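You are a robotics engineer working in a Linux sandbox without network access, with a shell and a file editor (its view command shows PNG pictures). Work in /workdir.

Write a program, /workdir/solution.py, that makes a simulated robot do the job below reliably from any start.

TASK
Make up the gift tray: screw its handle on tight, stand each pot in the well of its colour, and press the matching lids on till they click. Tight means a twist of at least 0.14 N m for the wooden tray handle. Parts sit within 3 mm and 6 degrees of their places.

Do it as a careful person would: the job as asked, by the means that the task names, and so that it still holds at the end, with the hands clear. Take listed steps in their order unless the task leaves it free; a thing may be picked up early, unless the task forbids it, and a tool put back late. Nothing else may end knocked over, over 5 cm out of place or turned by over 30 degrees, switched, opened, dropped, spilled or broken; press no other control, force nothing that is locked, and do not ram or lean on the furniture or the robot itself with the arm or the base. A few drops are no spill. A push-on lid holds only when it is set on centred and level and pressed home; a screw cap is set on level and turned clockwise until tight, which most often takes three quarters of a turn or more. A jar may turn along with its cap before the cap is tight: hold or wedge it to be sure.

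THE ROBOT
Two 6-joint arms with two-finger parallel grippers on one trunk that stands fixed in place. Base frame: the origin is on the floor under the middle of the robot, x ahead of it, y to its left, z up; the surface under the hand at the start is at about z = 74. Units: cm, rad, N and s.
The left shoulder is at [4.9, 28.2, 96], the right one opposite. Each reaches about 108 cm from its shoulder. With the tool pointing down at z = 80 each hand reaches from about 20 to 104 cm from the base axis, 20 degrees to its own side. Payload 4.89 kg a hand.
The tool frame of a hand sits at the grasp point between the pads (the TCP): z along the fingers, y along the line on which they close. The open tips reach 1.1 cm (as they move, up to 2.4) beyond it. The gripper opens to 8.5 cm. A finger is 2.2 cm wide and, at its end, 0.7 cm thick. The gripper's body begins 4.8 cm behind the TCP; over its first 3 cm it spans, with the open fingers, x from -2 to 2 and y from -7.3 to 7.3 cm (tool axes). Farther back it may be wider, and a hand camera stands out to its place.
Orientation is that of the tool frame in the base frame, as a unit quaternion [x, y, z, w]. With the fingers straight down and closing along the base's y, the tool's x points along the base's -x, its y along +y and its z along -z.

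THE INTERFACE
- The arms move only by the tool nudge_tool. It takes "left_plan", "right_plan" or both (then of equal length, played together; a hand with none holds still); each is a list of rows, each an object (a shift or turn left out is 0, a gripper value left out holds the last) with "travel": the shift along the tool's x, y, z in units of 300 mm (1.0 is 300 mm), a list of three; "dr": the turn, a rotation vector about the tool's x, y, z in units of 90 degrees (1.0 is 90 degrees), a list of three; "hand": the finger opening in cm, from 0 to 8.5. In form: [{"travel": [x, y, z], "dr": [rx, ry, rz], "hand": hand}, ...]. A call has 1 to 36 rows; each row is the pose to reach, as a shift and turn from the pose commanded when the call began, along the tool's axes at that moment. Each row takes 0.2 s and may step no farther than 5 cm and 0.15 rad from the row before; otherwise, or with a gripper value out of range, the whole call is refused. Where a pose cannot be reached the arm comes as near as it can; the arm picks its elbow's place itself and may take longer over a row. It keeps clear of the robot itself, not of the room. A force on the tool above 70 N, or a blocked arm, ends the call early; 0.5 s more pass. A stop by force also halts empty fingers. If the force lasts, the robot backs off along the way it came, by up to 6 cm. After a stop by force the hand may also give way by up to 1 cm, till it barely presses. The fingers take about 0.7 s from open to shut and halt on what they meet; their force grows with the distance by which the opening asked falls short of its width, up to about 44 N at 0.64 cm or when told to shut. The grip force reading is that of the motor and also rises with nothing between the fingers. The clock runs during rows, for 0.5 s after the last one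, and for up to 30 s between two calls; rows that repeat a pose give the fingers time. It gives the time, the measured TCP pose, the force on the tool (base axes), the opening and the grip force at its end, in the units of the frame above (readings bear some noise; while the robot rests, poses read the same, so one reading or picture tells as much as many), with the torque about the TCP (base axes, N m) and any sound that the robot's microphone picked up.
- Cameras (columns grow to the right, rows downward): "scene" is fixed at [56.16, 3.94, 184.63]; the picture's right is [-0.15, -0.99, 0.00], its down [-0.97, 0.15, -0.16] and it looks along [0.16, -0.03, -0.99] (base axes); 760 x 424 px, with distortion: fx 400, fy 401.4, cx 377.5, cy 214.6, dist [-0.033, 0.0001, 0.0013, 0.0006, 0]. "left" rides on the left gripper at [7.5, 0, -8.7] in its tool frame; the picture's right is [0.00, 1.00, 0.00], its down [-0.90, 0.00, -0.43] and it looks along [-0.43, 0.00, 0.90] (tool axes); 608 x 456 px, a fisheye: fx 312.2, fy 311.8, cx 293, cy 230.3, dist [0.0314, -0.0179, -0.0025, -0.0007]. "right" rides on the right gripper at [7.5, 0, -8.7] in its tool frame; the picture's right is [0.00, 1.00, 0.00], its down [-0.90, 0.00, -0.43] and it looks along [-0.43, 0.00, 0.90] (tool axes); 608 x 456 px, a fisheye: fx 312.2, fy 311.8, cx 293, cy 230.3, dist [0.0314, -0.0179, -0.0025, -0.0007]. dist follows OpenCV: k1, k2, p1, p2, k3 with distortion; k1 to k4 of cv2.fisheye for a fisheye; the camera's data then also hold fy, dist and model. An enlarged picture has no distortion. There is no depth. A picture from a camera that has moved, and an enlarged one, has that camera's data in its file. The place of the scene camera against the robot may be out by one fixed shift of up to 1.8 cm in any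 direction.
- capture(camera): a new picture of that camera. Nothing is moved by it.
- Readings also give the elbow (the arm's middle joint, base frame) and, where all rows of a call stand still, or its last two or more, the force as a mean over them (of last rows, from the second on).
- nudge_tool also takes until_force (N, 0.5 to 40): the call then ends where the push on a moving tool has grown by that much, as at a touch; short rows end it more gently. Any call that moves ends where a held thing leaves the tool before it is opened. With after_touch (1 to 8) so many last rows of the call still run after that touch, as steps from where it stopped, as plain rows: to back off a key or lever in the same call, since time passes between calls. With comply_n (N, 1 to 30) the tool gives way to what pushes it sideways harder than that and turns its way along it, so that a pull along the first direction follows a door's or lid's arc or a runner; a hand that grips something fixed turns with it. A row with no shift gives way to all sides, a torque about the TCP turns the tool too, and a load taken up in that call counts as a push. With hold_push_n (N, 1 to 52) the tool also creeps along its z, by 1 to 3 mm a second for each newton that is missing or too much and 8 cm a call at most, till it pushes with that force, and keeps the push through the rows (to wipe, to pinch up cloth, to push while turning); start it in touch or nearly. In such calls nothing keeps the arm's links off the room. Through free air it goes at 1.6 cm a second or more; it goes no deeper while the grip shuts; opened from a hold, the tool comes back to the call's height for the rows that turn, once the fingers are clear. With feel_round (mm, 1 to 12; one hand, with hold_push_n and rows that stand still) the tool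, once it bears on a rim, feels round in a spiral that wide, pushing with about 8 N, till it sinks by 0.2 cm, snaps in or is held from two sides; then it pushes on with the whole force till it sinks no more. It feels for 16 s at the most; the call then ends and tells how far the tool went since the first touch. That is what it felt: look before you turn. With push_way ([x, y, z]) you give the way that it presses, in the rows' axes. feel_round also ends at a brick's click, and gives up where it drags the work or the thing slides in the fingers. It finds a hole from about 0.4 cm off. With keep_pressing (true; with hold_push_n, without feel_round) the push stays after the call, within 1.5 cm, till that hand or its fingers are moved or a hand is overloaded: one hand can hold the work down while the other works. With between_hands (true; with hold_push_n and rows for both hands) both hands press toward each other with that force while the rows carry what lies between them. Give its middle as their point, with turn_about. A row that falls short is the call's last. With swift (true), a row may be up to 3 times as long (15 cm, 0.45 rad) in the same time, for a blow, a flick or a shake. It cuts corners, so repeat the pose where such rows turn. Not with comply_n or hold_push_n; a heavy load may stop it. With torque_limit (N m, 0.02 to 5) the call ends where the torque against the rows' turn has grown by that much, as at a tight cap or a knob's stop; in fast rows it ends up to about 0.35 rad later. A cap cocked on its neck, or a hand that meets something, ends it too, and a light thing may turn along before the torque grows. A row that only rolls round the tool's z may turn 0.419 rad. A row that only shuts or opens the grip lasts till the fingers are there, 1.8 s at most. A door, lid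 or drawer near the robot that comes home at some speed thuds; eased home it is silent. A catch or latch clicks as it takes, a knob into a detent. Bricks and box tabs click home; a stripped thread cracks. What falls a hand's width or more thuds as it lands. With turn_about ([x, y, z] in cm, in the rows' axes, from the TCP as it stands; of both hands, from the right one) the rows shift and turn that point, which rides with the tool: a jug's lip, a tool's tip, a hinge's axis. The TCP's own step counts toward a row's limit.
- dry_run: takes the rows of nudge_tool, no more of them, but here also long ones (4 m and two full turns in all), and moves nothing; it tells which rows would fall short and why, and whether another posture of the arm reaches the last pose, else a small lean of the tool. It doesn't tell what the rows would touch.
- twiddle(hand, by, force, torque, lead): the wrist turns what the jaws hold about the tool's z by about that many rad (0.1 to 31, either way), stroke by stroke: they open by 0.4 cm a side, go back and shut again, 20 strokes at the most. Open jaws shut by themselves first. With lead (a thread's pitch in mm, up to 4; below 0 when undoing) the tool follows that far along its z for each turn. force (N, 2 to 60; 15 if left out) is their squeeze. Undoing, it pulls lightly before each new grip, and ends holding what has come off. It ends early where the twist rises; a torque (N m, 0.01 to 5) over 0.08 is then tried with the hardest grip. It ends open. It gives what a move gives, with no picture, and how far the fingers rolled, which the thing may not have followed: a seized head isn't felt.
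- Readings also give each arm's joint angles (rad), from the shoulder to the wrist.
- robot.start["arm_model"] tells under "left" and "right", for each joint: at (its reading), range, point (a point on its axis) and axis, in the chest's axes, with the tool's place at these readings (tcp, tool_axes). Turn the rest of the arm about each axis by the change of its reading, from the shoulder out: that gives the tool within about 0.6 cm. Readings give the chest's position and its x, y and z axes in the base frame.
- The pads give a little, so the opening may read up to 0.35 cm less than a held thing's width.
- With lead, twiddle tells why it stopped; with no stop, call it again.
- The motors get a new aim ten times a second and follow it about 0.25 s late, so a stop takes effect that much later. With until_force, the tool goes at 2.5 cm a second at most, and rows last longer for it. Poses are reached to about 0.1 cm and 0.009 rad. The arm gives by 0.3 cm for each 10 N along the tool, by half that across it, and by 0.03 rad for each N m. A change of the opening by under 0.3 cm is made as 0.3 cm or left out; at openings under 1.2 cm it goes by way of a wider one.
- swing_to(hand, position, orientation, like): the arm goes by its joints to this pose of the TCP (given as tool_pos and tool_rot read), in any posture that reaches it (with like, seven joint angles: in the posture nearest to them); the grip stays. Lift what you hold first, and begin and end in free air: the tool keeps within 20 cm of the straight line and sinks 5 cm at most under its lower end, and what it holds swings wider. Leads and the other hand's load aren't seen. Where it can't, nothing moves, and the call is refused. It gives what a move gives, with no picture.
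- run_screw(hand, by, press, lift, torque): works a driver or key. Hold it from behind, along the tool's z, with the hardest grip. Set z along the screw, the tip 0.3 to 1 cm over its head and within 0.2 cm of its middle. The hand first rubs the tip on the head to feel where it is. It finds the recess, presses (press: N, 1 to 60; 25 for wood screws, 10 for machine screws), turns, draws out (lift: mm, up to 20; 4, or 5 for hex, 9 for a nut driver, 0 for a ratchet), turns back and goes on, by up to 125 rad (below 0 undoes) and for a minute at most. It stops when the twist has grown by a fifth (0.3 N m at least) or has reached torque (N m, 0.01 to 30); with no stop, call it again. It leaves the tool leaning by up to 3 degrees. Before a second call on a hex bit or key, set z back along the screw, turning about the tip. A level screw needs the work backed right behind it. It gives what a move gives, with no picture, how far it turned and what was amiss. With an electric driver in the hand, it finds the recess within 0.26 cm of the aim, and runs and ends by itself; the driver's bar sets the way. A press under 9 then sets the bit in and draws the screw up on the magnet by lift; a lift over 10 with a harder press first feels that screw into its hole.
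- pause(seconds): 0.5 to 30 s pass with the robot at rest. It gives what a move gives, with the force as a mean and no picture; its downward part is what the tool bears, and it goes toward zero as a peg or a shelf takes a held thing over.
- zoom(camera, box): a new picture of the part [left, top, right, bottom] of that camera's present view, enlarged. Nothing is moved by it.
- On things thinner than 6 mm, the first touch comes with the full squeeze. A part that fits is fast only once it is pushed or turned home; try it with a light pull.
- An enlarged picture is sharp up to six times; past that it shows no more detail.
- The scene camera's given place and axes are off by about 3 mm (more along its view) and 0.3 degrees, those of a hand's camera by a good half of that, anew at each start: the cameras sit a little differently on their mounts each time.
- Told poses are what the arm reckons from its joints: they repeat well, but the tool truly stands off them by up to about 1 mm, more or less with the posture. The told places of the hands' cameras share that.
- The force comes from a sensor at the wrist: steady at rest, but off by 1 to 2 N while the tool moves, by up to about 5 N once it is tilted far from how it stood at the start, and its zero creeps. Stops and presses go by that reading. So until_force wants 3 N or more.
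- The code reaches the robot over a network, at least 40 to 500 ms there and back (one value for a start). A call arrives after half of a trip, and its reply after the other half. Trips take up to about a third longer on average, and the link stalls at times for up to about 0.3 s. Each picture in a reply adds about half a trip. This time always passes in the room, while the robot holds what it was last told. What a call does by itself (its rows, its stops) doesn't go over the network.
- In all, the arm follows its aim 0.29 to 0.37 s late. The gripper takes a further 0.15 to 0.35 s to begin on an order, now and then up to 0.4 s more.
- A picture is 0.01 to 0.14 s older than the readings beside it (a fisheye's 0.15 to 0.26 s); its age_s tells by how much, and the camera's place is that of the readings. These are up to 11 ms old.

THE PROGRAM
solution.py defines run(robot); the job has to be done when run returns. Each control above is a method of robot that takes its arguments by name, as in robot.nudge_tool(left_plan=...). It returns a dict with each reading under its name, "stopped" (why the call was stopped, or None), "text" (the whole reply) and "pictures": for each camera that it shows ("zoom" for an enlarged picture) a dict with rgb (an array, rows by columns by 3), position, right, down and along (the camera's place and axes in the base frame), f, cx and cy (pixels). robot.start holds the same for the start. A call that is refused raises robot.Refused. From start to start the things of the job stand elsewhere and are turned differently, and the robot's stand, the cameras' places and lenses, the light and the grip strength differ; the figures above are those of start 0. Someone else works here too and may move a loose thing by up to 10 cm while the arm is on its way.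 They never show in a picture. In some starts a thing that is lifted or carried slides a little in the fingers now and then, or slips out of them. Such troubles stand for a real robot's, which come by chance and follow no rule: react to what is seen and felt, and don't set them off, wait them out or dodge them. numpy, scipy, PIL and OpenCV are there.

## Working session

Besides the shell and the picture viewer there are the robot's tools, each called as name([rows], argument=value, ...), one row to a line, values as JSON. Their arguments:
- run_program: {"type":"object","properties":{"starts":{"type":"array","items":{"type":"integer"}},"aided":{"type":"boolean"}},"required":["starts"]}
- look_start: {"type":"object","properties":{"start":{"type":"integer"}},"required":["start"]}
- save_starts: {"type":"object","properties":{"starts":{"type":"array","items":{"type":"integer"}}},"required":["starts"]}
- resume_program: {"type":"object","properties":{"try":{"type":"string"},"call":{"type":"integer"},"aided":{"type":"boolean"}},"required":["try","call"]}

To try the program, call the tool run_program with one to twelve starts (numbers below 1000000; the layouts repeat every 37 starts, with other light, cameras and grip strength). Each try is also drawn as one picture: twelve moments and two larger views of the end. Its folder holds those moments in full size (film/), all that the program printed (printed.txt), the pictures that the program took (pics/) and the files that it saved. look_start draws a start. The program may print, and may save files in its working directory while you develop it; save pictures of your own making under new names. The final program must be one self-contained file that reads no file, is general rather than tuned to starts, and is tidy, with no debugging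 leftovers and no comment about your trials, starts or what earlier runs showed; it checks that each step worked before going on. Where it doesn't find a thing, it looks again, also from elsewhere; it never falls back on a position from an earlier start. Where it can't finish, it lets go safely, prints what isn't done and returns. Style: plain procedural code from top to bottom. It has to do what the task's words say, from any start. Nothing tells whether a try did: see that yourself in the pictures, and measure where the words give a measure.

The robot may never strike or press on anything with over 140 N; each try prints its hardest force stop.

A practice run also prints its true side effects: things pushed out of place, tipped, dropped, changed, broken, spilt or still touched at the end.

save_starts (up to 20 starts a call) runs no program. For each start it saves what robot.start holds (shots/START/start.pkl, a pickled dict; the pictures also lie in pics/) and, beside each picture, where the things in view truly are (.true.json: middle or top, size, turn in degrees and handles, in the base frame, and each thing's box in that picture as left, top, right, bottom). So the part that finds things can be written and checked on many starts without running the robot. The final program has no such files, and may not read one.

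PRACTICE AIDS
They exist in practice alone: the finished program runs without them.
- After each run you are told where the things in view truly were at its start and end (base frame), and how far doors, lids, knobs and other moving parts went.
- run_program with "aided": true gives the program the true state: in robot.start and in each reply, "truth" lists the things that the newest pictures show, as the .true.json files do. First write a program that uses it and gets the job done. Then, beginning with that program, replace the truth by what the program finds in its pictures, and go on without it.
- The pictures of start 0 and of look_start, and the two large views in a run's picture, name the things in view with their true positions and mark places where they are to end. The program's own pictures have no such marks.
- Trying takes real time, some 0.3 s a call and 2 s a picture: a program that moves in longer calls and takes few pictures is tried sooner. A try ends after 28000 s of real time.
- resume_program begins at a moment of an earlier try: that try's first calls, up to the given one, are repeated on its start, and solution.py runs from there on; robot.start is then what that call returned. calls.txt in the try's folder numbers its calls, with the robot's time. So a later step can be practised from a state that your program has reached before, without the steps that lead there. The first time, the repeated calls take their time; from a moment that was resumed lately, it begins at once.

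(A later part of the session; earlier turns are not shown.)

```bash
cd /workdir && wc -l src/*.py dev/*.py && cat src/1_model.py src/2_see.py
```

```text
   125 src/1_model.py
   248 src/2_see.py
   203 src/3_move.py
   141 src/4_look.py
   300 src/5_job.py
    20 dev/cal.py
    72 dev/debug.py
    28 dev/exp1.py
    51 dev/exp2.py
    49 dev/exp3.py
    19 dev/exp4.py
    40 dev/exp5.py
    17 dev/exp6.py
  1017 dev/final.py
    28 dev/g.py
    62 dev/geo.py
    56 dev/kin.py
    18 dev/ld.py
    72 dev/lib.py
    13 dev/mont.py
    11 dev/orth.py
    17 dev/sum.py
    33 dev/t1.py
    16 dev/t2.py
    15 dev/t3.py
    13 dev/t4.py
    26 dev/t5.py
    29 dev/t6.py
     8 dev/t7.py
    34 dev/t8.py
    10 dev/t9.py
    29 dev/tp.py
    27 dev/ts.py
    16 dev/ts2.py
   109 dev/vis.py
  2972 total
"""Makes up the gift tray: screws the handle on, stands the pots in their wells, presses the lids on.

Units are cm, rad and N. A pose is a 4 x 4 matrix. The handle, the pots and the lids are round
about their own z, which starts at their foot; the tray's frame lies in the middle of its top.
"""
import itertools

import cv2
import numpy as np
from scipy.ndimage import maximum_filter
from scipy.optimize import least_squares, linear_sum_assignment
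from scipy.spatial.transform import Rotation

X, Y, Z = np.eye(3)
ORIGIN = np.zeros(3)
SIDES = {'left': 1, 'right': -1}

# The furniture and the tray.
TABLE_TOP, TABLE_DEPTH, TABLE_WIDTH = 74.0, 64.0, 87.0
CARD_WIDTH, CARD_HEIGHT, CARD_LEAN = 42.0, 24.0, 0.7
TRAY_TOP, TRAY_RADIUS = 76.0, 13.2
DOT_RING, DOT_RADIUS, WELL_RING = 4.54, 0.95, 8.52

# The colours, in the order of the card, with rough RGB values.
COLOURS = {'purple': (95, 50, 125), 'yellow': (215, 175, 40), 'blue': (45, 90, 175), 'red': (180, 45, 45),
           'black': (45, 45, 48), 'white': (210, 210, 205), 'orange': (215, 105, 35), 'green': (55, 130, 65)}
HANDLE = ('handle', 'wooden')
PARTS = [HANDLE] + [(kind, colour) for kind in ('pot', 'lid') for colour in COLOURS]

# Each kind of part: its radius along its axis, and the height of its foot over the tray's top when seated.
PROFILE = {'handle': np.array([(0, 1.5), (1.6, 1.5), (2.2, 0.88), (3.7, 0.82), (5.15, 0.78), (6.9, 0.98),
                               (7.72, 1.6), (9.4, 1.6), (9.6, 1.5), (9.9, 0.85)]),
           'pot': np.array([(0, 2.3), (4.25, 2.37)]),
           'lid': np.array([(0, 2.73), (1.1, 2.73), (1.22, 2.62)])}
SEAT_HEIGHT = {'handle': 0.0, 'pot': -1.27, 'lid': 2.12}

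# For each kind: its width, the opening that passes round it, and the opening asked to hold it.
WIDTH = {'handle': 3.2, 'pot': 4.6, 'lid': 5.44}
OPENING = {'handle': 4.8, 'pot': 6.0, 'lid': 6.5}
SQUEEZE = {'handle': 2.4, 'pot': 4.0, 'lid': 4.9}

state = {}      # the robot, its last reading and its cameras
things = {}     # the pose of the table, the card, the tray and each part that has been found
loads = {}      # for a hand that holds a part: the part and its pose in the tool's frame
seated = set()  # parts that sit in their places
done = set()    # parts that also are tight or have clicked


# ---------------------------------------------------------------- geometry

def shift(vector):
    vector = np.asarray(vector, float)
    pose = np.tile(np.eye(4), vector.shape[:-1] + (1, 1))
    pose[..., :3, 3] = vector
    return pose


def turn(axis, angle=1.0):
    vector = np.multiply.outer(angle, axis)
    pose = shift(0 * vector)
    pose[..., :3, :3] = Rotation.from_rotvec(vector).as_matrix()
    return pose


def placed(pose, points):
    return points @ pose[..., :3, :3].swapaxes(-1, -2) + pose[..., None, :3, 3]


def place(pose):
    return pose[..., :3, 3]


def rotation_vector(pose):
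    return Rotation.from_matrix(pose[..., :3, :3]).as_rotvec()


def slant(pose):
    """The angle between a pose's z and the vertical."""
    return np.arccos(np.clip(pose[2, 2], -1, 1))


def apart(a, b):
    return np.linalg.norm((place(a) - place(b))[..., :2], axis=-1)


def circle(radius, centre=ORIGIN, count=48):
    angles = np.arange(count) * 2 * np.pi / count
    return centre + radius * np.stack([np.cos(angles), np.sin(angles), 0 * angles], -1)


def rings(circles, count):
    """A wire shape: short strokes along level circles, each given by its radius and centre."""
    points = np.array([circle(radius, centre, count) for radius, centre in circles])
    along = np.roll(points, -1, 1) - np.roll(points, 1, 1)
    return np.stack([points, points + along / 100], 2).reshape(-1, 2, 3)


def lines(corners, count):
    """A wire shape: short strokes along the lines from corner to corner."""
    corners = np.array(corners, float)
    shares = ((np.arange(count) + 0.5) / count)[:, None] + [0, 0.001]
    return np.vstack([a + shares[..., None] * (b - a) for a, b in zip(corners, corners[1:])])


def solid(profile):
    """A solid shape: a stack of circles."""
    heights = np.union1d(profile[:, 0], np.arange(0, profile[-1, 0], 0.15))
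    return np.array([circle(np.interp(h, *profile.T), h * Z, 90) for h in heights])


BODY = {kind: solid(profile) for kind, profile in PROFILE.items()}
DOT_PLACES = circle(DOT_RING, count=8)
DOT = rings([(DOT_RADIUS, ORIGIN)], 40)
DOTS = rings([(DOT_RADIUS, centre) for centre in DOT_PLACES], 20)
WELL_PLACES = circle(WELL_RING, count=8)
TRAY_NEAR = np.vstack([DOTS, rings([(2.34, centre - 0.15 * Z) for centre in WELL_PLACES], 24)])
TRAY = np.vstack([DOTS[::2], lines(circle(TRAY_RADIUS, count=16)[[*range(1, 16, 2), 1]], 10)])
TABLE = lines([(x, y * TABLE_WIDTH / 2, 0) for x, y in ((40, 1), (0, 1), (0, -1), (40, -1))], 30)
CARD = lines([(z * CARD_LEAN, y * CARD_WIDTH / 2, z) for z, y in ((8, 1), (0, 1), (0, -1), (8, -1))], 30)
LOOKS = {'handle': BODY['handle'], 'lid': BODY['lid'],
         'pot': rings([(radius, 4.25 * Z) for radius in (1.105, 2.22, 2.37)], 40)}
FAR_LOOKS = dict(LOOKS, pot=rings([(radius, 4.25 * Z) for radius in (1.105, 2.1)], 40))
DOWN = turn(Y, np.pi)
SPINS = turn(Z, np.radians(np.arange(0, 360, 4)))


# ---------------------------------------------------------------- pictures

def posed(picture):
    """The picture with its camera's place and axes as one pose."""
    pose = shift(picture['position'])
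    pose[:3, :3] = np.transpose([picture['right'], picture['down'], picture['along']])
    return dict(picture, pose=pose)


def project(picture, points):
    x, y, z = np.moveaxis((points - place(picture['pose'])) @ picture['pose'][:3, :3], -1, 0)
    if picture.get('model') == 'fisheye':
        r = np.hypot(x, y) + 1e-9
        angle = np.arctan2(r, z)
        scale = angle * np.polyval([*picture['dist'][::-1], 1], angle ** 2) / r
        u, v = x * scale, y * scale
    else:
        u, v = x / np.maximum(z, 1e-3), y / np.maximum(z, 1e-3)
        if 'dist' in picture:
            k1, k2, p1, p2, k3 = picture['dist']
            r2 = u * u + v * v
            scale = np.polyval([k3, k2, k1, 1], r2)
            u, v = (u * scale + 2 * p1 * u * v + p2 * (r2 + 2 * u * u),
                    v * scale + 2 * p2 * u * v + p1 * (r2 + 2 * v * v))
    return np.stack([picture['f'] * u + picture['cx'], picture.get('fy', picture['f']) * v + picture['cy']], -1)


def back_project(view, pixels, height):
    """The points at a given height that a pinhole picture shows at these pixels."""
    flat = (pixels - np.array([view['cx'], view['cy']])) / view['f']
    rays = flat @ view['pose'][:3, :2].T + view['pose'][:3, 2]
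    return place(view['pose']) + rays * (height - view['pose'][2, 3]) / rays[..., 2:]


def sample(image, pixels):
    pixels = np.asarray(pixels, np.float32)
    return cv2.remap(image, pixels[..., 0], pixels[..., 1], cv2.INTER_LINEAR)


def pixels_per_cm(picture, pose):
    return picture['f'] / np.linalg.norm(place(pose) - place(picture['pose']))


def shadow(picture, body, pose):
    """The mask of the pixels that a solid covers."""
    mask = np.zeros(picture['rgb'].shape[:2], np.uint8)
    pixels = np.round(np.clip(project(picture, placed(pose, body)), -5000, 5000) * 8).astype(np.int32)
    for low, high in zip(pixels, pixels[1:]):
        cv2.fillConvexPoly(mask, cv2.convexHull(np.vstack([low, high])), 1, shift=3)
    return mask


def contour(picture, shape, pose):
    """The points of a shape that show as edges, and the direction across each edge in the picture."""
    pixels = project(picture, placed(pose, shape))
    if shape.shape[1] == 2:
        points, normals = shape[:, 0], (pixels[:, 1] - pixels[:, 0])[:, ::-1] * [1, -1]
    else:
        soft = cv2.GaussianBlur(shadow(picture, shape, pose).astype(np.float32), (0, 0), 2)
        normals = np.stack([sample(cv2.Sobel(soft, -1, *d), pixels) for d in ((1, 0), (0, 1))], -1)
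        depth = sample(soft, pixels)
        rim = np.argwhere((depth < 0.72) & (np.linalg.norm(normals, axis=-1) > 0.5))
        rim = rim[np.argsort(depth[tuple(rim.T)])]
        cells = pixels[tuple(rim.T)] // max(3, 0.2 * pixels_per_cm(picture, pose))
        keep = tuple(rim[np.unique(cells, axis=0, return_index=True)[1]].T)
        points, normals = shape[keep], normals[keep]
    return points, (normals / np.linalg.norm(normals, axis=1, keepdims=True)).astype(np.float32)


def slopes(picture, blur):
    """The change of each colour along the rows and the columns, as a share of the brightness round about."""
    image = picture['rgb'].astype(np.float32)
    smooth, around = cv2.GaussianBlur(image, (0, 0), blur), cv2.blur(image, (int(blur * 12) | 1,) * 2) + 25
    return [cv2.Sobel(smooth, -1, *d, scale=blur * 2.5 / 8) / around for d in ((1, 0), (0, 1))]


def edge_score(gx, gy, nx, ny):
    """Near 1 where the colour changes along the normal, near 0 where it is even, else below 0."""
    across = np.linalg.norm(gx * nx + gy * ny, axis=-1)
    along = np.linalg.norm(gy * nx - gx * ny, axis=-1)
    return (across - along) / (across + along + 0.15)


def match(picture, shape, pose, shifts, turns=(), steps=(0.15, 0.05, 0.015), hidden=None):
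    """Fits a shape to the picture's edges, from coarse to fine, and gives its pose and a score.

    shifts and turns list the directions and axes in which it is free, each with its range.
    """
    spans = [span for _, span in [*shifts, *turns]]
    middle = shape.mean((0, 1))
    lever = np.sqrt(np.mean(np.sum((shape - middle) ** 2, -1)))
    for step in steps:
        points, normals = contour(picture, shape, pose)
        if hidden is not None and len(points):
            free = sample(1 - hidden, project(picture, placed(pose, points))[None])[0] > 0
            points, normals = points[free], normals[free]
        if len(points) < 12:
            return pose, 0.0
        sizes = [step] * len(shifts) + [step / lever] * len(turns)
        grid = np.array(list(itertools.product(*[np.arange(-np.ceil(span / size), np.ceil(span / size) + 1) * size
                                                 for span, size in zip(spans, sizes)])))
        pivot = placed(pose, middle)[0]
        poses = shift(-pivot) @ pose
        for (axis, _), angles in zip(turns, grid.T[len(shifts):]):
            poses = turn(axis, angles) @ poses
        poses = shift(pivot + grid[:, :len(shifts)] @ np.array([way for way, _ in shifts])) @ poses
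        gx, gy = slopes(picture, max(1.2, 0.6 * step * pixels_per_cm(picture, pose)))
        scores = []
        for part in np.array_split(poses, len(poses) // 3000 + 1):
            pixels = project(picture, placed(part, points))
            scores.extend(edge_score(sample(gx, pixels), sample(gy, pixels), normals[:, :1], normals[:, 1:]).mean(1))
        pose, spans = poses[np.argmax(scores)], [1.3 * size for size in sizes]
    return pose, float(np.max(scores))


def level(span):
    return [(X, span), (Y, span)]


# ---------------------------------------------------------------- finding things on the whole table

def top_view(pictures):
    """Joins pictures taken from one place into one that looks straight down on the work area."""
    scale, far, left, rows, columns = 8, 122, 66, 600, 1080
    position = place(pictures[0]['pose'])
    view = posed({'position': position, 'right': -Y, 'down': -X, 'along': -Z, 'f': scale * (position[2] - TRAY_TOP),
                  'cx': scale * (left - position[1]), 'cy': scale * (far - position[0])})
    ground = back_project(view, np.stack(np.meshgrid(range(columns), range(rows)), -1), TRAY_TOP)
    total, weights = 0, 1e-6
    for picture in pictures:
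        pixels = project(picture, ground)
        weight = np.clip(np.minimum(pixels, picture['rgb'].shape[1::-1] - pixels - 1).min(-1, keepdims=True), 0, 20)
        total, weights = total + weight * sample(picture['rgb'].astype(np.float32), pixels), weights + weight
    view['rgb'] = (total / weights).astype(np.float32)
    gx, gy = slopes(view, 1.5)
    view['edges'] = [edge_score(gx, gy, float(np.cos(a)), float(np.sin(a))) for a in np.arange(16) * np.pi / 16]
    return view


def search(view, shape, stances, count):
    """The best places on the table for a shape that stands in any of these ways."""
    rows, columns = view['rgb'].shape[:2]
    centre = back_project(view, np.array([columns, rows]) / 2, TRAY_TOP) * [1, 1, 0]
    maps, middles = [], []
    for stance in stances:
        pose = shift(centre) @ stance
        points, normals = contour(view, shape, pose)
        points = placed(pose, points)
        offsets = np.round(project(view, points) - project(view, points.mean(0))).astype(int)
        bins = np.round(np.arctan2(normals[:, 1], normals[:, 0]) / np.pi * 16).astype(int) % 16
        maps.append(sum(np.roll(view['edges'][k], -offset[::-1], (0, 1)) for k, offset in zip(bins, offsets))
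                    / len(points))
        middles.append(points.mean(0) - centre)
    best = np.max(maps, 0)
    peaks = np.argwhere(best == maximum_filter(best, 25))
    found = []
    for row, column in peaks[np.argsort(-best[tuple(peaks.T)])]:
        k = np.argmax([scores[row, column] for scores in maps])
        point = back_project(view, np.array([column, row]), middles[k][2])
        if 'table' not in things or room_on_table(point) > -2:
            found.append(shift(point - middles[k]) @ stances[k])
        if len(found) == count:
            break
    return found


def room_on_table(points):
    """How far these points lie inside the table's edges and clear of the card."""
    x, y, _ = np.moveaxis(points - place(things['table']), -1, 0)
    card = (points - place(things['card'])) @ things['card'][:3, :3]
    return np.min([x, TABLE_DEPTH - x, TABLE_WIDTH / 2 - abs(y),
                   np.maximum(-card[..., 0], abs(card[..., 1]) - CARD_WIDTH / 2)], 0)


def colour_at(picture, pose, centre, radius):
    points = np.array([circle(share * radius, centre, 12) for share in (0.3, 0.7, 1)])
    return np.log(np.median(sample(picture['rgb'], project(picture, placed(pose, points))), (0, 1)) + 10)


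def colour_gap(a, b):
    """How unlike two colours are; brightness counts for less than hue."""
    brighter = np.mean(a - b, -1)
    return np.linalg.norm(a - b - brighter[..., None], axis=-1) + 0.4 * abs(brighter)


def find_tray(view):
    """Finds the tray, and by its dots the colour of each well and how these colours look."""
    stances = shift(TRAY_TOP * Z) @ turn(Z, np.radians(np.arange(0, 45, 3)))
    pose, score = match(view, TRAY, search(view, TRAY, stances, 1)[0], level(0.4), [(Z, 0.05)])
    if score < 0.2:
        return False
    dots = np.array([colour_at(view, pose, centre, 0.6) for centre in DOT_PLACES])
    if 'wells' not in state:
        named = np.log(np.array(list(COLOURS.values())) + 10)
        wells = linear_sum_assignment(colour_gap((named - named.mean(0))[:, None], dots - dots.mean(0)))[1]
        state['wells'] = dict(zip(COLOURS, wells))
        state['palette'] = dots
    eighths = np.argmin([colour_gap(np.roll(dots, -k, 0), state['palette']).sum() for k in range(8)])
    set_tray(pose @ turn(Z, eighths * np.pi / 4))
    return True


def set_tray(pose):
    for part in seated:
        things[part] = pose @ np.linalg.inv(things['tray']) @ things[part]
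    things['tray'] = pose


def seat(part):
    kind, colour = part
    centre = ORIGIN if kind == 'handle' else WELL_PLACES[state['wells'][colour]]
    return things['tray'] @ shift(centre + SEAT_HEIGHT[kind] * Z)


def find_furniture(view):
    x, y, _ = place(things['tray'])
    table, _ = match(view, TABLE, shift([x - 22, y, TABLE_TOP]), [(X, 14), (Y, 22)], [(Z, 0.03)], (0.5, 0.15))
    card, _ = match(view, CARD, table @ shift(42 * X), level(7), [(Z, 0.15)], (0.3, 0.1))
    things.update(table=table, card=card)


FAR_SCORE = {'handle': 0.38, 'pot': 0.33, 'lid': 0.45}


def find_parts(view, kind):
    """Finds the parts of one kind that are neither seated nor known yet, and tells them apart by colour."""
    sought = [part for part in PARTS if part[0] == kind and part not in things]
    if not sought:
        return
    if kind == 'handle':
        stances = turn(Z, np.radians(np.arange(0, 360, 7.5))) @ shift((TABLE_TOP + 1.5) * Z) @ turn(Y, 1.559)
    else:
        stances = [shift(TABLE_TOP * Z)]
    found = [match(view, FAR_LOOKS[kind], pose, level(0.6), [(Z, 0.08)] * (kind == 'handle'), (0.15, 0.05))
             for pose in search(view, FAR_LOOKS[kind], stances, len(sought) + 6)]
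    state['dbg', kind] = found
    found = [(pose, score) for pose, score in found if score > FAR_SCORE[kind] and apart(pose, things['tray']) > 13]
    costs = np.zeros((len(sought), len(found)))
    for (i, (_, colour)), (j, (pose, score)) in itertools.product(enumerate(sought), enumerate(found)):
        costs[i, j] = -2 * score
        if colour in COLOURS:
            seen = colour_at(view, pose, PROFILE[kind][-1, 0] * Z, 0.7)
            costs[i, j] += colour_gap(seen, state['palette'][state['wells'][colour]])
    for i, j in zip(*linear_sum_assignment(costs)):
        things[sought[i]] = found[j][0]
        state['dbg', sought[i]] = (found[j][1], costs[i, j] + 2 * found[j][1])
```

```bash
cd /workdir && cat src/3_move.py src/4_look.py
```

```text
# ---------------------------------------------------------------- room and reach

def finger_reach(gap):
    """How far the fingertips stand out beyond the TCP."""
    return np.sqrt(5.715 ** 2 - (gap / 2 - 0.6) ** 2) - 3.32


def hand_points(gap):
    """Points on the outside of the gripper and its camera, in the tool's frame."""
    half, tip = gap / 2, finger_reach(gap)
    finger = lines([(1.1, half, tip), (1.1, half + 0.7, tip)], 1)[:, 0].tolist()
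    finger += [(1.1, half, tip), (1.1, half + 0.7, tip), (0.7, half + 1.3, tip - 0.7)]
    finger += lines([(0.7, half + 1.3, tip - 0.7), (1.4, half + 3.3, tip - 4.2),
                     (1.4, min(7.0, 6.1 + 0.14 * gap), -6 - 0.33 * gap)], 6)[:, 0].tolist()
    palm = [(2, y, -4.8) for y in (0, 2, 4)]
    gripper = np.vstack([np.array(finger + palm) * [x, y, 1] for x in (-1, 0, 1) for y in (-1, 1)])
    boxes = list(itertools.product((-5.5, -3.3, 6.3, 8, 9.8), (-2, 0, 2), (-8.3, -11.7)))
    return np.vstack([gripper, boxes, circle(3.8, -10.3 * Z, 12), circle(4.5, -17 * Z, 12), circle(6, -24 * Z, 12)])


def clearances(poses, points, skip=()):
    """For each pose, how near these points come to the table, the card, the tray and each bit of each part."""
    cloud = placed(poses, points)
    x, y, z = np.moveaxis(cloud, -1, 0)
    gaps = [z - TABLE_TOP]
    if 'card' in things:
        behind, aside, up = np.moveaxis(placed(np.linalg.inv(things['card']), cloud), -1, 0)
        gaps.append(np.max([0.8 * (up * CARD_LEAN - behind), abs(aside) - CARD_WIDTH / 2, up - CARD_HEIGHT], 0) - 0.7)
    cylinders = [(place(things['tray']), TRAY_RADIUS, TRAY_TOP)] if 'tray' in things else []
    for part in PARTS:
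        if part in things and part not in skip:
            for height, radius in PROFILE[part[0]]:
                centre = placed(things[part], height * Z)[0]
                cylinders.append((centre, radius, centre[2] + radius * np.sin(slant(things[part]))))
    for centre, radius, top in cylinders:
        if x.min() - radius - 4 < centre[0] < x.max() + radius + 4 and \
                y.min() - radius - 4 < centre[1] < y.max() + radius + 4:
            gaps.append(np.maximum(np.hypot(x - centre[0], y - centre[1]) - radius, z - top))
    return np.min(gaps, -1).T


def arm_base(side):
    return np.array([6, 42 * SIDES[side], 96])


def posture(side, poses):
    """The arm's spare reach, the roll of its wrist and the height of the forearm's end at these tool poses."""
    mirror = np.array([1, SIDES[side], 1])
    along, across = poses[..., :3, 2] * mirror, poses[..., :3, 0] * mirror
    wrist = (place(poses) - arm_base(side)) * mirror - 24.2 * along
    distance = np.maximum(np.linalg.norm(wrist[..., :2], axis=-1), 13.5)
    heading = np.arctan2(wrist[..., 1], wrist[..., 0]) + np.arcsin(13.4 / distance)
    ahead = turn(Z, heading)[..., :3, :3]
    link = np.cross(ahead[..., 1], along)
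    link /= np.linalg.norm(link, axis=-1, keepdims=True)
    end = wrist + 10 * link
    spare = 81.7 - np.hypot(np.sum(end * ahead[..., 0], -1), end[..., 2])
    roll = np.arctan2(np.sum(np.cross(link, across) * along, -1), np.sum(link * across, -1))
    return spare, roll, end[..., 2] + arm_base(side)[2]


def within_reach(side, poses):
    """The poses, drawn toward the arm's base where they lie beyond its reach."""
    for _ in range(3):
        inward = (arm_base(side) - place(poses)) * [1, 1, 0]
        missing = np.maximum(0.4 - posture(side, poses)[0], 0)
        poses = shift(inward * (missing / np.linalg.norm(inward, axis=-1))[..., None]) @ poses
    return poses


def best_pose(side, poses, gap, skip=()):
    """The cost and the index of the tool pose that leaves the most room and reach. An impossible one costs inf."""
    spare, roll, forearm = posture(side, poses)
    spare = np.minimum(spare, posture(side, shift(3 * Z) @ poses)[0])
    costs = 2 * np.exp(-np.maximum(spare, 0) / 2) + 0.03 * roll ** 2 + 0.1 * abs(roll - posture(side, tool(side))[1])
    able = (spare > 0.5) & (abs(roll) < 2.75) & (forearm > TABLE_TOP + 11.5) & (poses[:, 2, 2] < -0.35)
    costs[~able] = np.inf
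    if able.any():
        room = clearances(poses[able], hand_points(gap), skip)
        costs[able] += np.where(room.min(1) > 0.1, np.exp(-room / 0.6).sum(1), np.inf)
    return costs.min(), costs.argmin()


# ---------------------------------------------------------------- moving

def act(control, **arguments):
    reply = getattr(state['robot'], control)(**arguments)
    if 'left_tool_pos' in reply:
        state['reading'] = reply
    state['clicks'] += 'snap' in str(reply.get('heard'))
    return reply


def tool(side):
    position, quaternion = state['reading'][side + '_tool_pos'], state['reading'][side + '_tool_rot']
    return shift(position + state['offset'][side]) @ turn(Rotation.from_quat(quaternion).as_rotvec())


def finger_gap(side):
    return state['reading'][side + '_finger_gap']


def set_fingers(side, gap):
    act('nudge_tool', **{side + '_plan': [{'hand': gap}] * 3})


def holds(side, kind):
    return SQUEEZE[kind] + 0.2 < finger_gap(side) < WIDTH[kind] + 0.3


def follow(side, path, touch=None):
    """Moves through these poses. With touch (N) it stops where it meets something, and tells whether it did."""
    poses = [tool(side)]
    for goal in path:
        start = poses[-1]
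        way, twist = place(goal) - place(start), rotation_vector(np.linalg.inv(start) @ goal)
        count = np.ceil(max(np.linalg.norm(way) / 4, np.linalg.norm(twist) / 0.125, 1))
        poses += [shift(share * way) @ start @ turn(twist, share) for share in np.arange(1, count + 1) / count]
    poses = within_reach(side, np.array(poses[1:]))
    for first in range(0, len(poses), 22):
        plan = [{'travel': (place(row) / 30).tolist(), 'dr': (rotation_vector(row) / (np.pi / 2)).tolist()}
                for row in np.linalg.inv(tool(side)) @ poses[first:first + 22]]
        stopped = act('nudge_tool', **{side + '_plan': plan}, **({'until_force': touch} if touch else {}))['stopped']
        if side in loads and not holds(side, loads[side][0][0]):
            raise RuntimeError('the %s %s slipped out of the fingers' % loads.pop(side)[0][::-1])
        if stopped and touch:
            return True
        if stopped:
            raise RuntimeError('the %s arm was stopped: %s' % (side, stopped))
    return False


def blend(start, goal, bulge, laps):
    """Poses from start to goal on a line that bulges sideways; the yaw and the lean change evenly."""
    ends = []
    for pose in (start, goal):
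        quaternion = Rotation.from_matrix((pose @ DOWN)[:3, :3]).as_quat()
        yaw = 2 * np.arctan2(quaternion[2], quaternion[3])
        ends.append(np.array([*place(pose), *rotation_vector(turn(Z, -yaw) @ pose @ DOWN), yaw]))
    change = ends[1] - ends[0]
    change[6] = (change[6] + np.pi) % (2 * np.pi) - np.pi + 2 * np.pi * laps
    count = max((np.linalg.norm(change[:3]) + 2 * abs(bulge)) / 3, np.linalg.norm(change[3:]) / 0.12, 1)
    shares = np.linspace(0, 1, int(np.ceil(count)) + 1)[:, None]
    values = ends[0] + shares * change
    values[:, :3] += bulge * np.sin(np.pi * shares) * np.cross(Z, change[:3]) / (np.linalg.norm(change[:2]) + 1e-6)
    return shift(values[:, :3]) @ turn(Z, values[:, 6]) @ turn(values[:, 3:6]) @ DOWN


def aloft(side, poses, points, height):
    """The poses, raised until these points are that high above the table."""
    missing = np.maximum(TABLE_TOP + height - placed(poses, points)[..., 2].min(-1), 0)
    return within_reach(side, shift(missing[..., None] * Z) @ poses)


def travel(side, goal):
    """Goes to the goal, or to a free place right above it, on the lowest way that is clear."""
    points, skip = hand_points(finger_gap(side)), []
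    if side in loads:
        part, held = loads[side]
        points, skip = np.vstack([points, placed(held, BODY[part[0]][[0, -1], ::6].reshape(-1, 3))]), [part]
    for height, bulge, laps in itertools.product((7, 10, 14, 20, 28), (0, 7, -7, 14, -14), (0, 1, -1)):
        path = aloft(side, blend(tool(side), goal, bulge, laps), points, height)
        roll = posture(side, path)[1]
        if abs(roll[1:]).max() < 2.9 and abs(np.diff(roll)).max() < 1 and clearances(path, points, skip).min() > 1.2:
            break
    else:
        raise RuntimeError('the %s arm has no clear way' % side)
    if np.linalg.norm(place(path[0]) - place(tool(side))) > 0.5:
        follow(side, path[:1])
    follow(side, path[1:])
    low = aloft(side, goal[None], points, 7)
    low = low if clearances(low, points, skip).min() > 0.6 else path[-1:]
    if np.linalg.norm(place(low[0]) - place(tool(side))) > 0.08:
        follow(side, low)


def lower(side, goal, beyond, care):
    """Comes straight down on the goal, slowly for the last few cm (care), and on beyond it until it touches.

    Gives the height above the goal at which it touched something, or None.
    """
    start = place(tool(side))[2] - place(goal)[2]
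    heights = [*np.arange(start, care, -1.5)[1:], *np.linspace(care, -beyond, int((care + beyond) / 0.2) + 1)]
    if follow(side, shift(np.outer(heights, Z)) @ goal, touch=4):
        return place(tool(side))[2] - place(goal)[2]
    return None


def press(side, force):
    act('nudge_tool', **{side + '_plan': [{}] * 6}, hold_push_n=force, keep_pressing=True,
        push_way=(-tool(side)[2, :3]).tolist())


def park(side):
    goal = shift([36, 46 * SIDES[side], 102]) @ DOWN
    if np.linalg.norm(place(goal) - place(tool(side))) > 2:
        travel(side, goal)


def other(side):
    return 'left' if side == 'right' else 'right'


# ---------------------------------------------------------------- looking

def corrected(picture, camera):
    picture = posed(picture)
    return dict(picture, pose=shift(state['offset'][camera]) @ picture['pose'] @ state['error'][camera])


def look(side, *clouds):
    """An enlarged picture from a hand's camera that shows all these points."""
    lens = state['lens'][side]
    pixels = project(dict(lens, pose=tool(side) @ lens['mount']), np.vstack([c.reshape(-1, 3) for c in clouds]))
    size = np.array(lens['rgb'].shape[1::-1])
    low = np.clip(pixels.min(0) - 35, 0, size - 100)
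    high = np.clip(pixels.max(0) + 35, low + 100, size)
    return corrected(act('zoom', camera=side, box=[int(v) for v in (*low, *high)])['pictures']['zoom'], side)


def whole(part, pose=None):
    return placed(things[part] if pose is None else pose, BODY[part[0]])


def read_view(view):
    if 'tray' not in things or state['tray lost']:
        state['tray lost'] = not find_tray(view)
    if 'tray' in things and 'table' not in things:
        find_furniture(view)
    if 'tray' in things:
        for kind in PROFILE:
            find_parts(view, kind)


def survey():
    """Finds the tray and all loose parts with the scene camera, and what that misses with the hands' cameras."""
    for side in SIDES:
        park(side)
    for part in set(PARTS) - seated:
        things.pop(part, None)
    state['tray lost'] = True
    height, width = state['lens']['scene']['rgb'].shape[:2]
    boxes = [[x, y, x + width // 2 + 10, y + height // 2 + 10]
             for x in (0, width // 2 - 10) for y in (0, height // 2 - 10)]
    read_view(top_view([corrected(act('zoom', camera='scene', box=box)['pictures']['zoom'], 'scene') for box in boxes]))
    for side, x, y in (('left', 72, 25), ('right', 72, -28), ('left', 72, 0), ('left', 88, 32), ('right', 88, -35)):
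        if not state['tray lost'] and all(part in things for part in PARTS):
            break
        set_fingers(side, 8.5)
        travel(side, shift([x, y, 102]) @ DOWN)
        read_view(top_view([corrected(act('capture', camera=side)['pictures'][side], side)]))
        park(side)
    if state['tray lost']:
        raise RuntimeError('the tray is not to be seen')


def sight_dots(side, yaw, way, lean):
    """Looks at the tray from one side, and gives the picture, the dots' pixels and which dots were seen."""
    outward = place(things['tray']) - arm_base(side)
    heading = np.arctan2(outward[1], outward[0])
    leaning = turn(turn(Z, heading + way)[:3, 1], -lean)
    travel(side, shift(place(things['tray'])) @ leaning @ turn(Z, heading + yaw) @ DOWN @ shift([-3, 0, -13]))
    picture = look(side, placed(things['tray'], circle(6.5)))
    pose, score = match(picture, DOTS, things['tray'], level(2.8), [(Z, 0.1)], (0.3, 0.1))
    if score < 0.2:
        raise RuntimeError('the tray is not where it was')
    dots = [match(picture, DOT, pose @ shift(centre), level(0.4), steps=(0.08, 0.02, 0.005)) for centre in DOT_PLACES]
    return picture, np.array([project(picture, place(dot)) for dot, _ in dots]), np.array([s > 0.35 for _, s in dots])


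def dot_errors(values, sightings):
    """The misfit of a camera's error (six values) and a tray's shift and turn (four values), in units of its noise."""
    dots = placed(shift(values[6:9]) @ things['tray'] @ turn(Z, values[9]), DOT_PLACES)
    errors = [values[:3] / 0.2, values[3:6] / 0.005]
    for picture, pixels, seen in sightings:
        picture = dict(picture, pose=picture['pose'] @ shift(values[:3]) @ turn(values[3:6]))
        errors.append((project(picture, dots) - pixels)[seen].ravel() / pixels_per_cm(picture, things['tray']) / 0.02)
    return np.concatenate(errors)


def calibrate(side):
    """Finds how a hand's camera truly sits, from views of the tray, and brings it into line with the other cameras."""
    park(other(side))
    sightings = [sight_dots(side, *view)
                 for view in ((0, 0, 0), (1.5, 0, 0.45), (2.4, 1.2, 0.3), (-0.8, 0, 0.3), (-2.2, -1.2, 0.3))]
    fit = least_squares(dot_errors, np.zeros(10), args=[sightings], loss='soft_l1', x_scale='jac')
    if len(fit.fun) < 50 or np.median(abs(fit.fun)) > 1.5:
        raise RuntimeError('the views of the tray do not agree')
    state['error'][side] = shift(fit.x[:3]) @ turn(fit.x[3:6])
    slip = fit.x[6:9] * ([0, 0, 0] if state['calibrated'] else [1, 1, 0])
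    for name in things:
        things[name] = shift(slip) @ things[name]
    set_tray(things['tray'] @ turn(Z, fit.x[9]))
    state['offset']['scene'] = state['offset']['scene'] + slip
    state['offset'][side] = slip - fit.x[6:9]
    state['calibrated'].add(side)


def hidden_by(picture, poses):
    mask = np.zeros(picture['rgb'].shape[:2], np.uint8)
    for part, pose in poses:
        mask |= shadow(picture, BODY[part[0]], pose)
    return cv2.dilate(mask, np.ones((7, 7), np.uint8))


def in_hand(side):
    return [(loads[side][0], tool(side) @ loads[side][1])] if side in loads else []


def see_tray(side, picture):
    hidden = hidden_by(picture, [(part, things[part]) for part in seated] + in_hand(side))
    pose, score = match(picture, TRAY_NEAR, things['tray'], level(0.9), [(Z, 0.08)], hidden=hidden)
    if score < 0.28:
        raise RuntimeError('the tray is not where it was')
    set_tray(pose)


def see_part(side, picture, part, span):
    """Corrects the place of a part that rests at a known height."""
    turns = [(Z, 0.15)] if slant(things[part]) > 1 else []
    hidden = hidden_by(picture, in_hand(side))
    pose, score = match(picture, LOOKS[part[0]], things[part], level(span), turns, hidden=hidden)
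    if score < 0.28:
        raise RuntimeError('the %s %s is not where it was' % part[::-1])
    things[part] = pose


def see_load(side, picture):
    """Corrects the pose of a held part if it has clearly slid or swung between the fingers."""
    part, held = loads[side]
    hand, shape = tool(side), LOOKS[part[0]]
    x, y, z = hand[:3, :3].T
    if part[0] == 'pot':
        squeezed = held[1, :3]
        shape = shape - (1 - (finger_gap(side) + 0.08) / 4.74) * np.multiply.outer(shape @ squeezed, squeezed)
    sliding = [(x, 0.9), (y, 0.1), (z, 1.2)]
    fits = [match(picture, shape, hand @ held, [(x, 0.05), (y, 0.1)], steps=(0.05, 0.015)),
            match(picture, shape, hand @ held, sliding),
            match(picture, shape, hand @ held, sliding, [(y, 0.3)])]
    pose, score = fits[np.argmax([score - doubt for (_, score), doubt in zip(fits, (0, 0.09, 0.17))])]
    if score < 0.22:
        raise RuntimeError('the %s %s is not seen between the fingers' % part[::-1])
    loads[side] = part, np.linalg.inv(hand) @ pose
```

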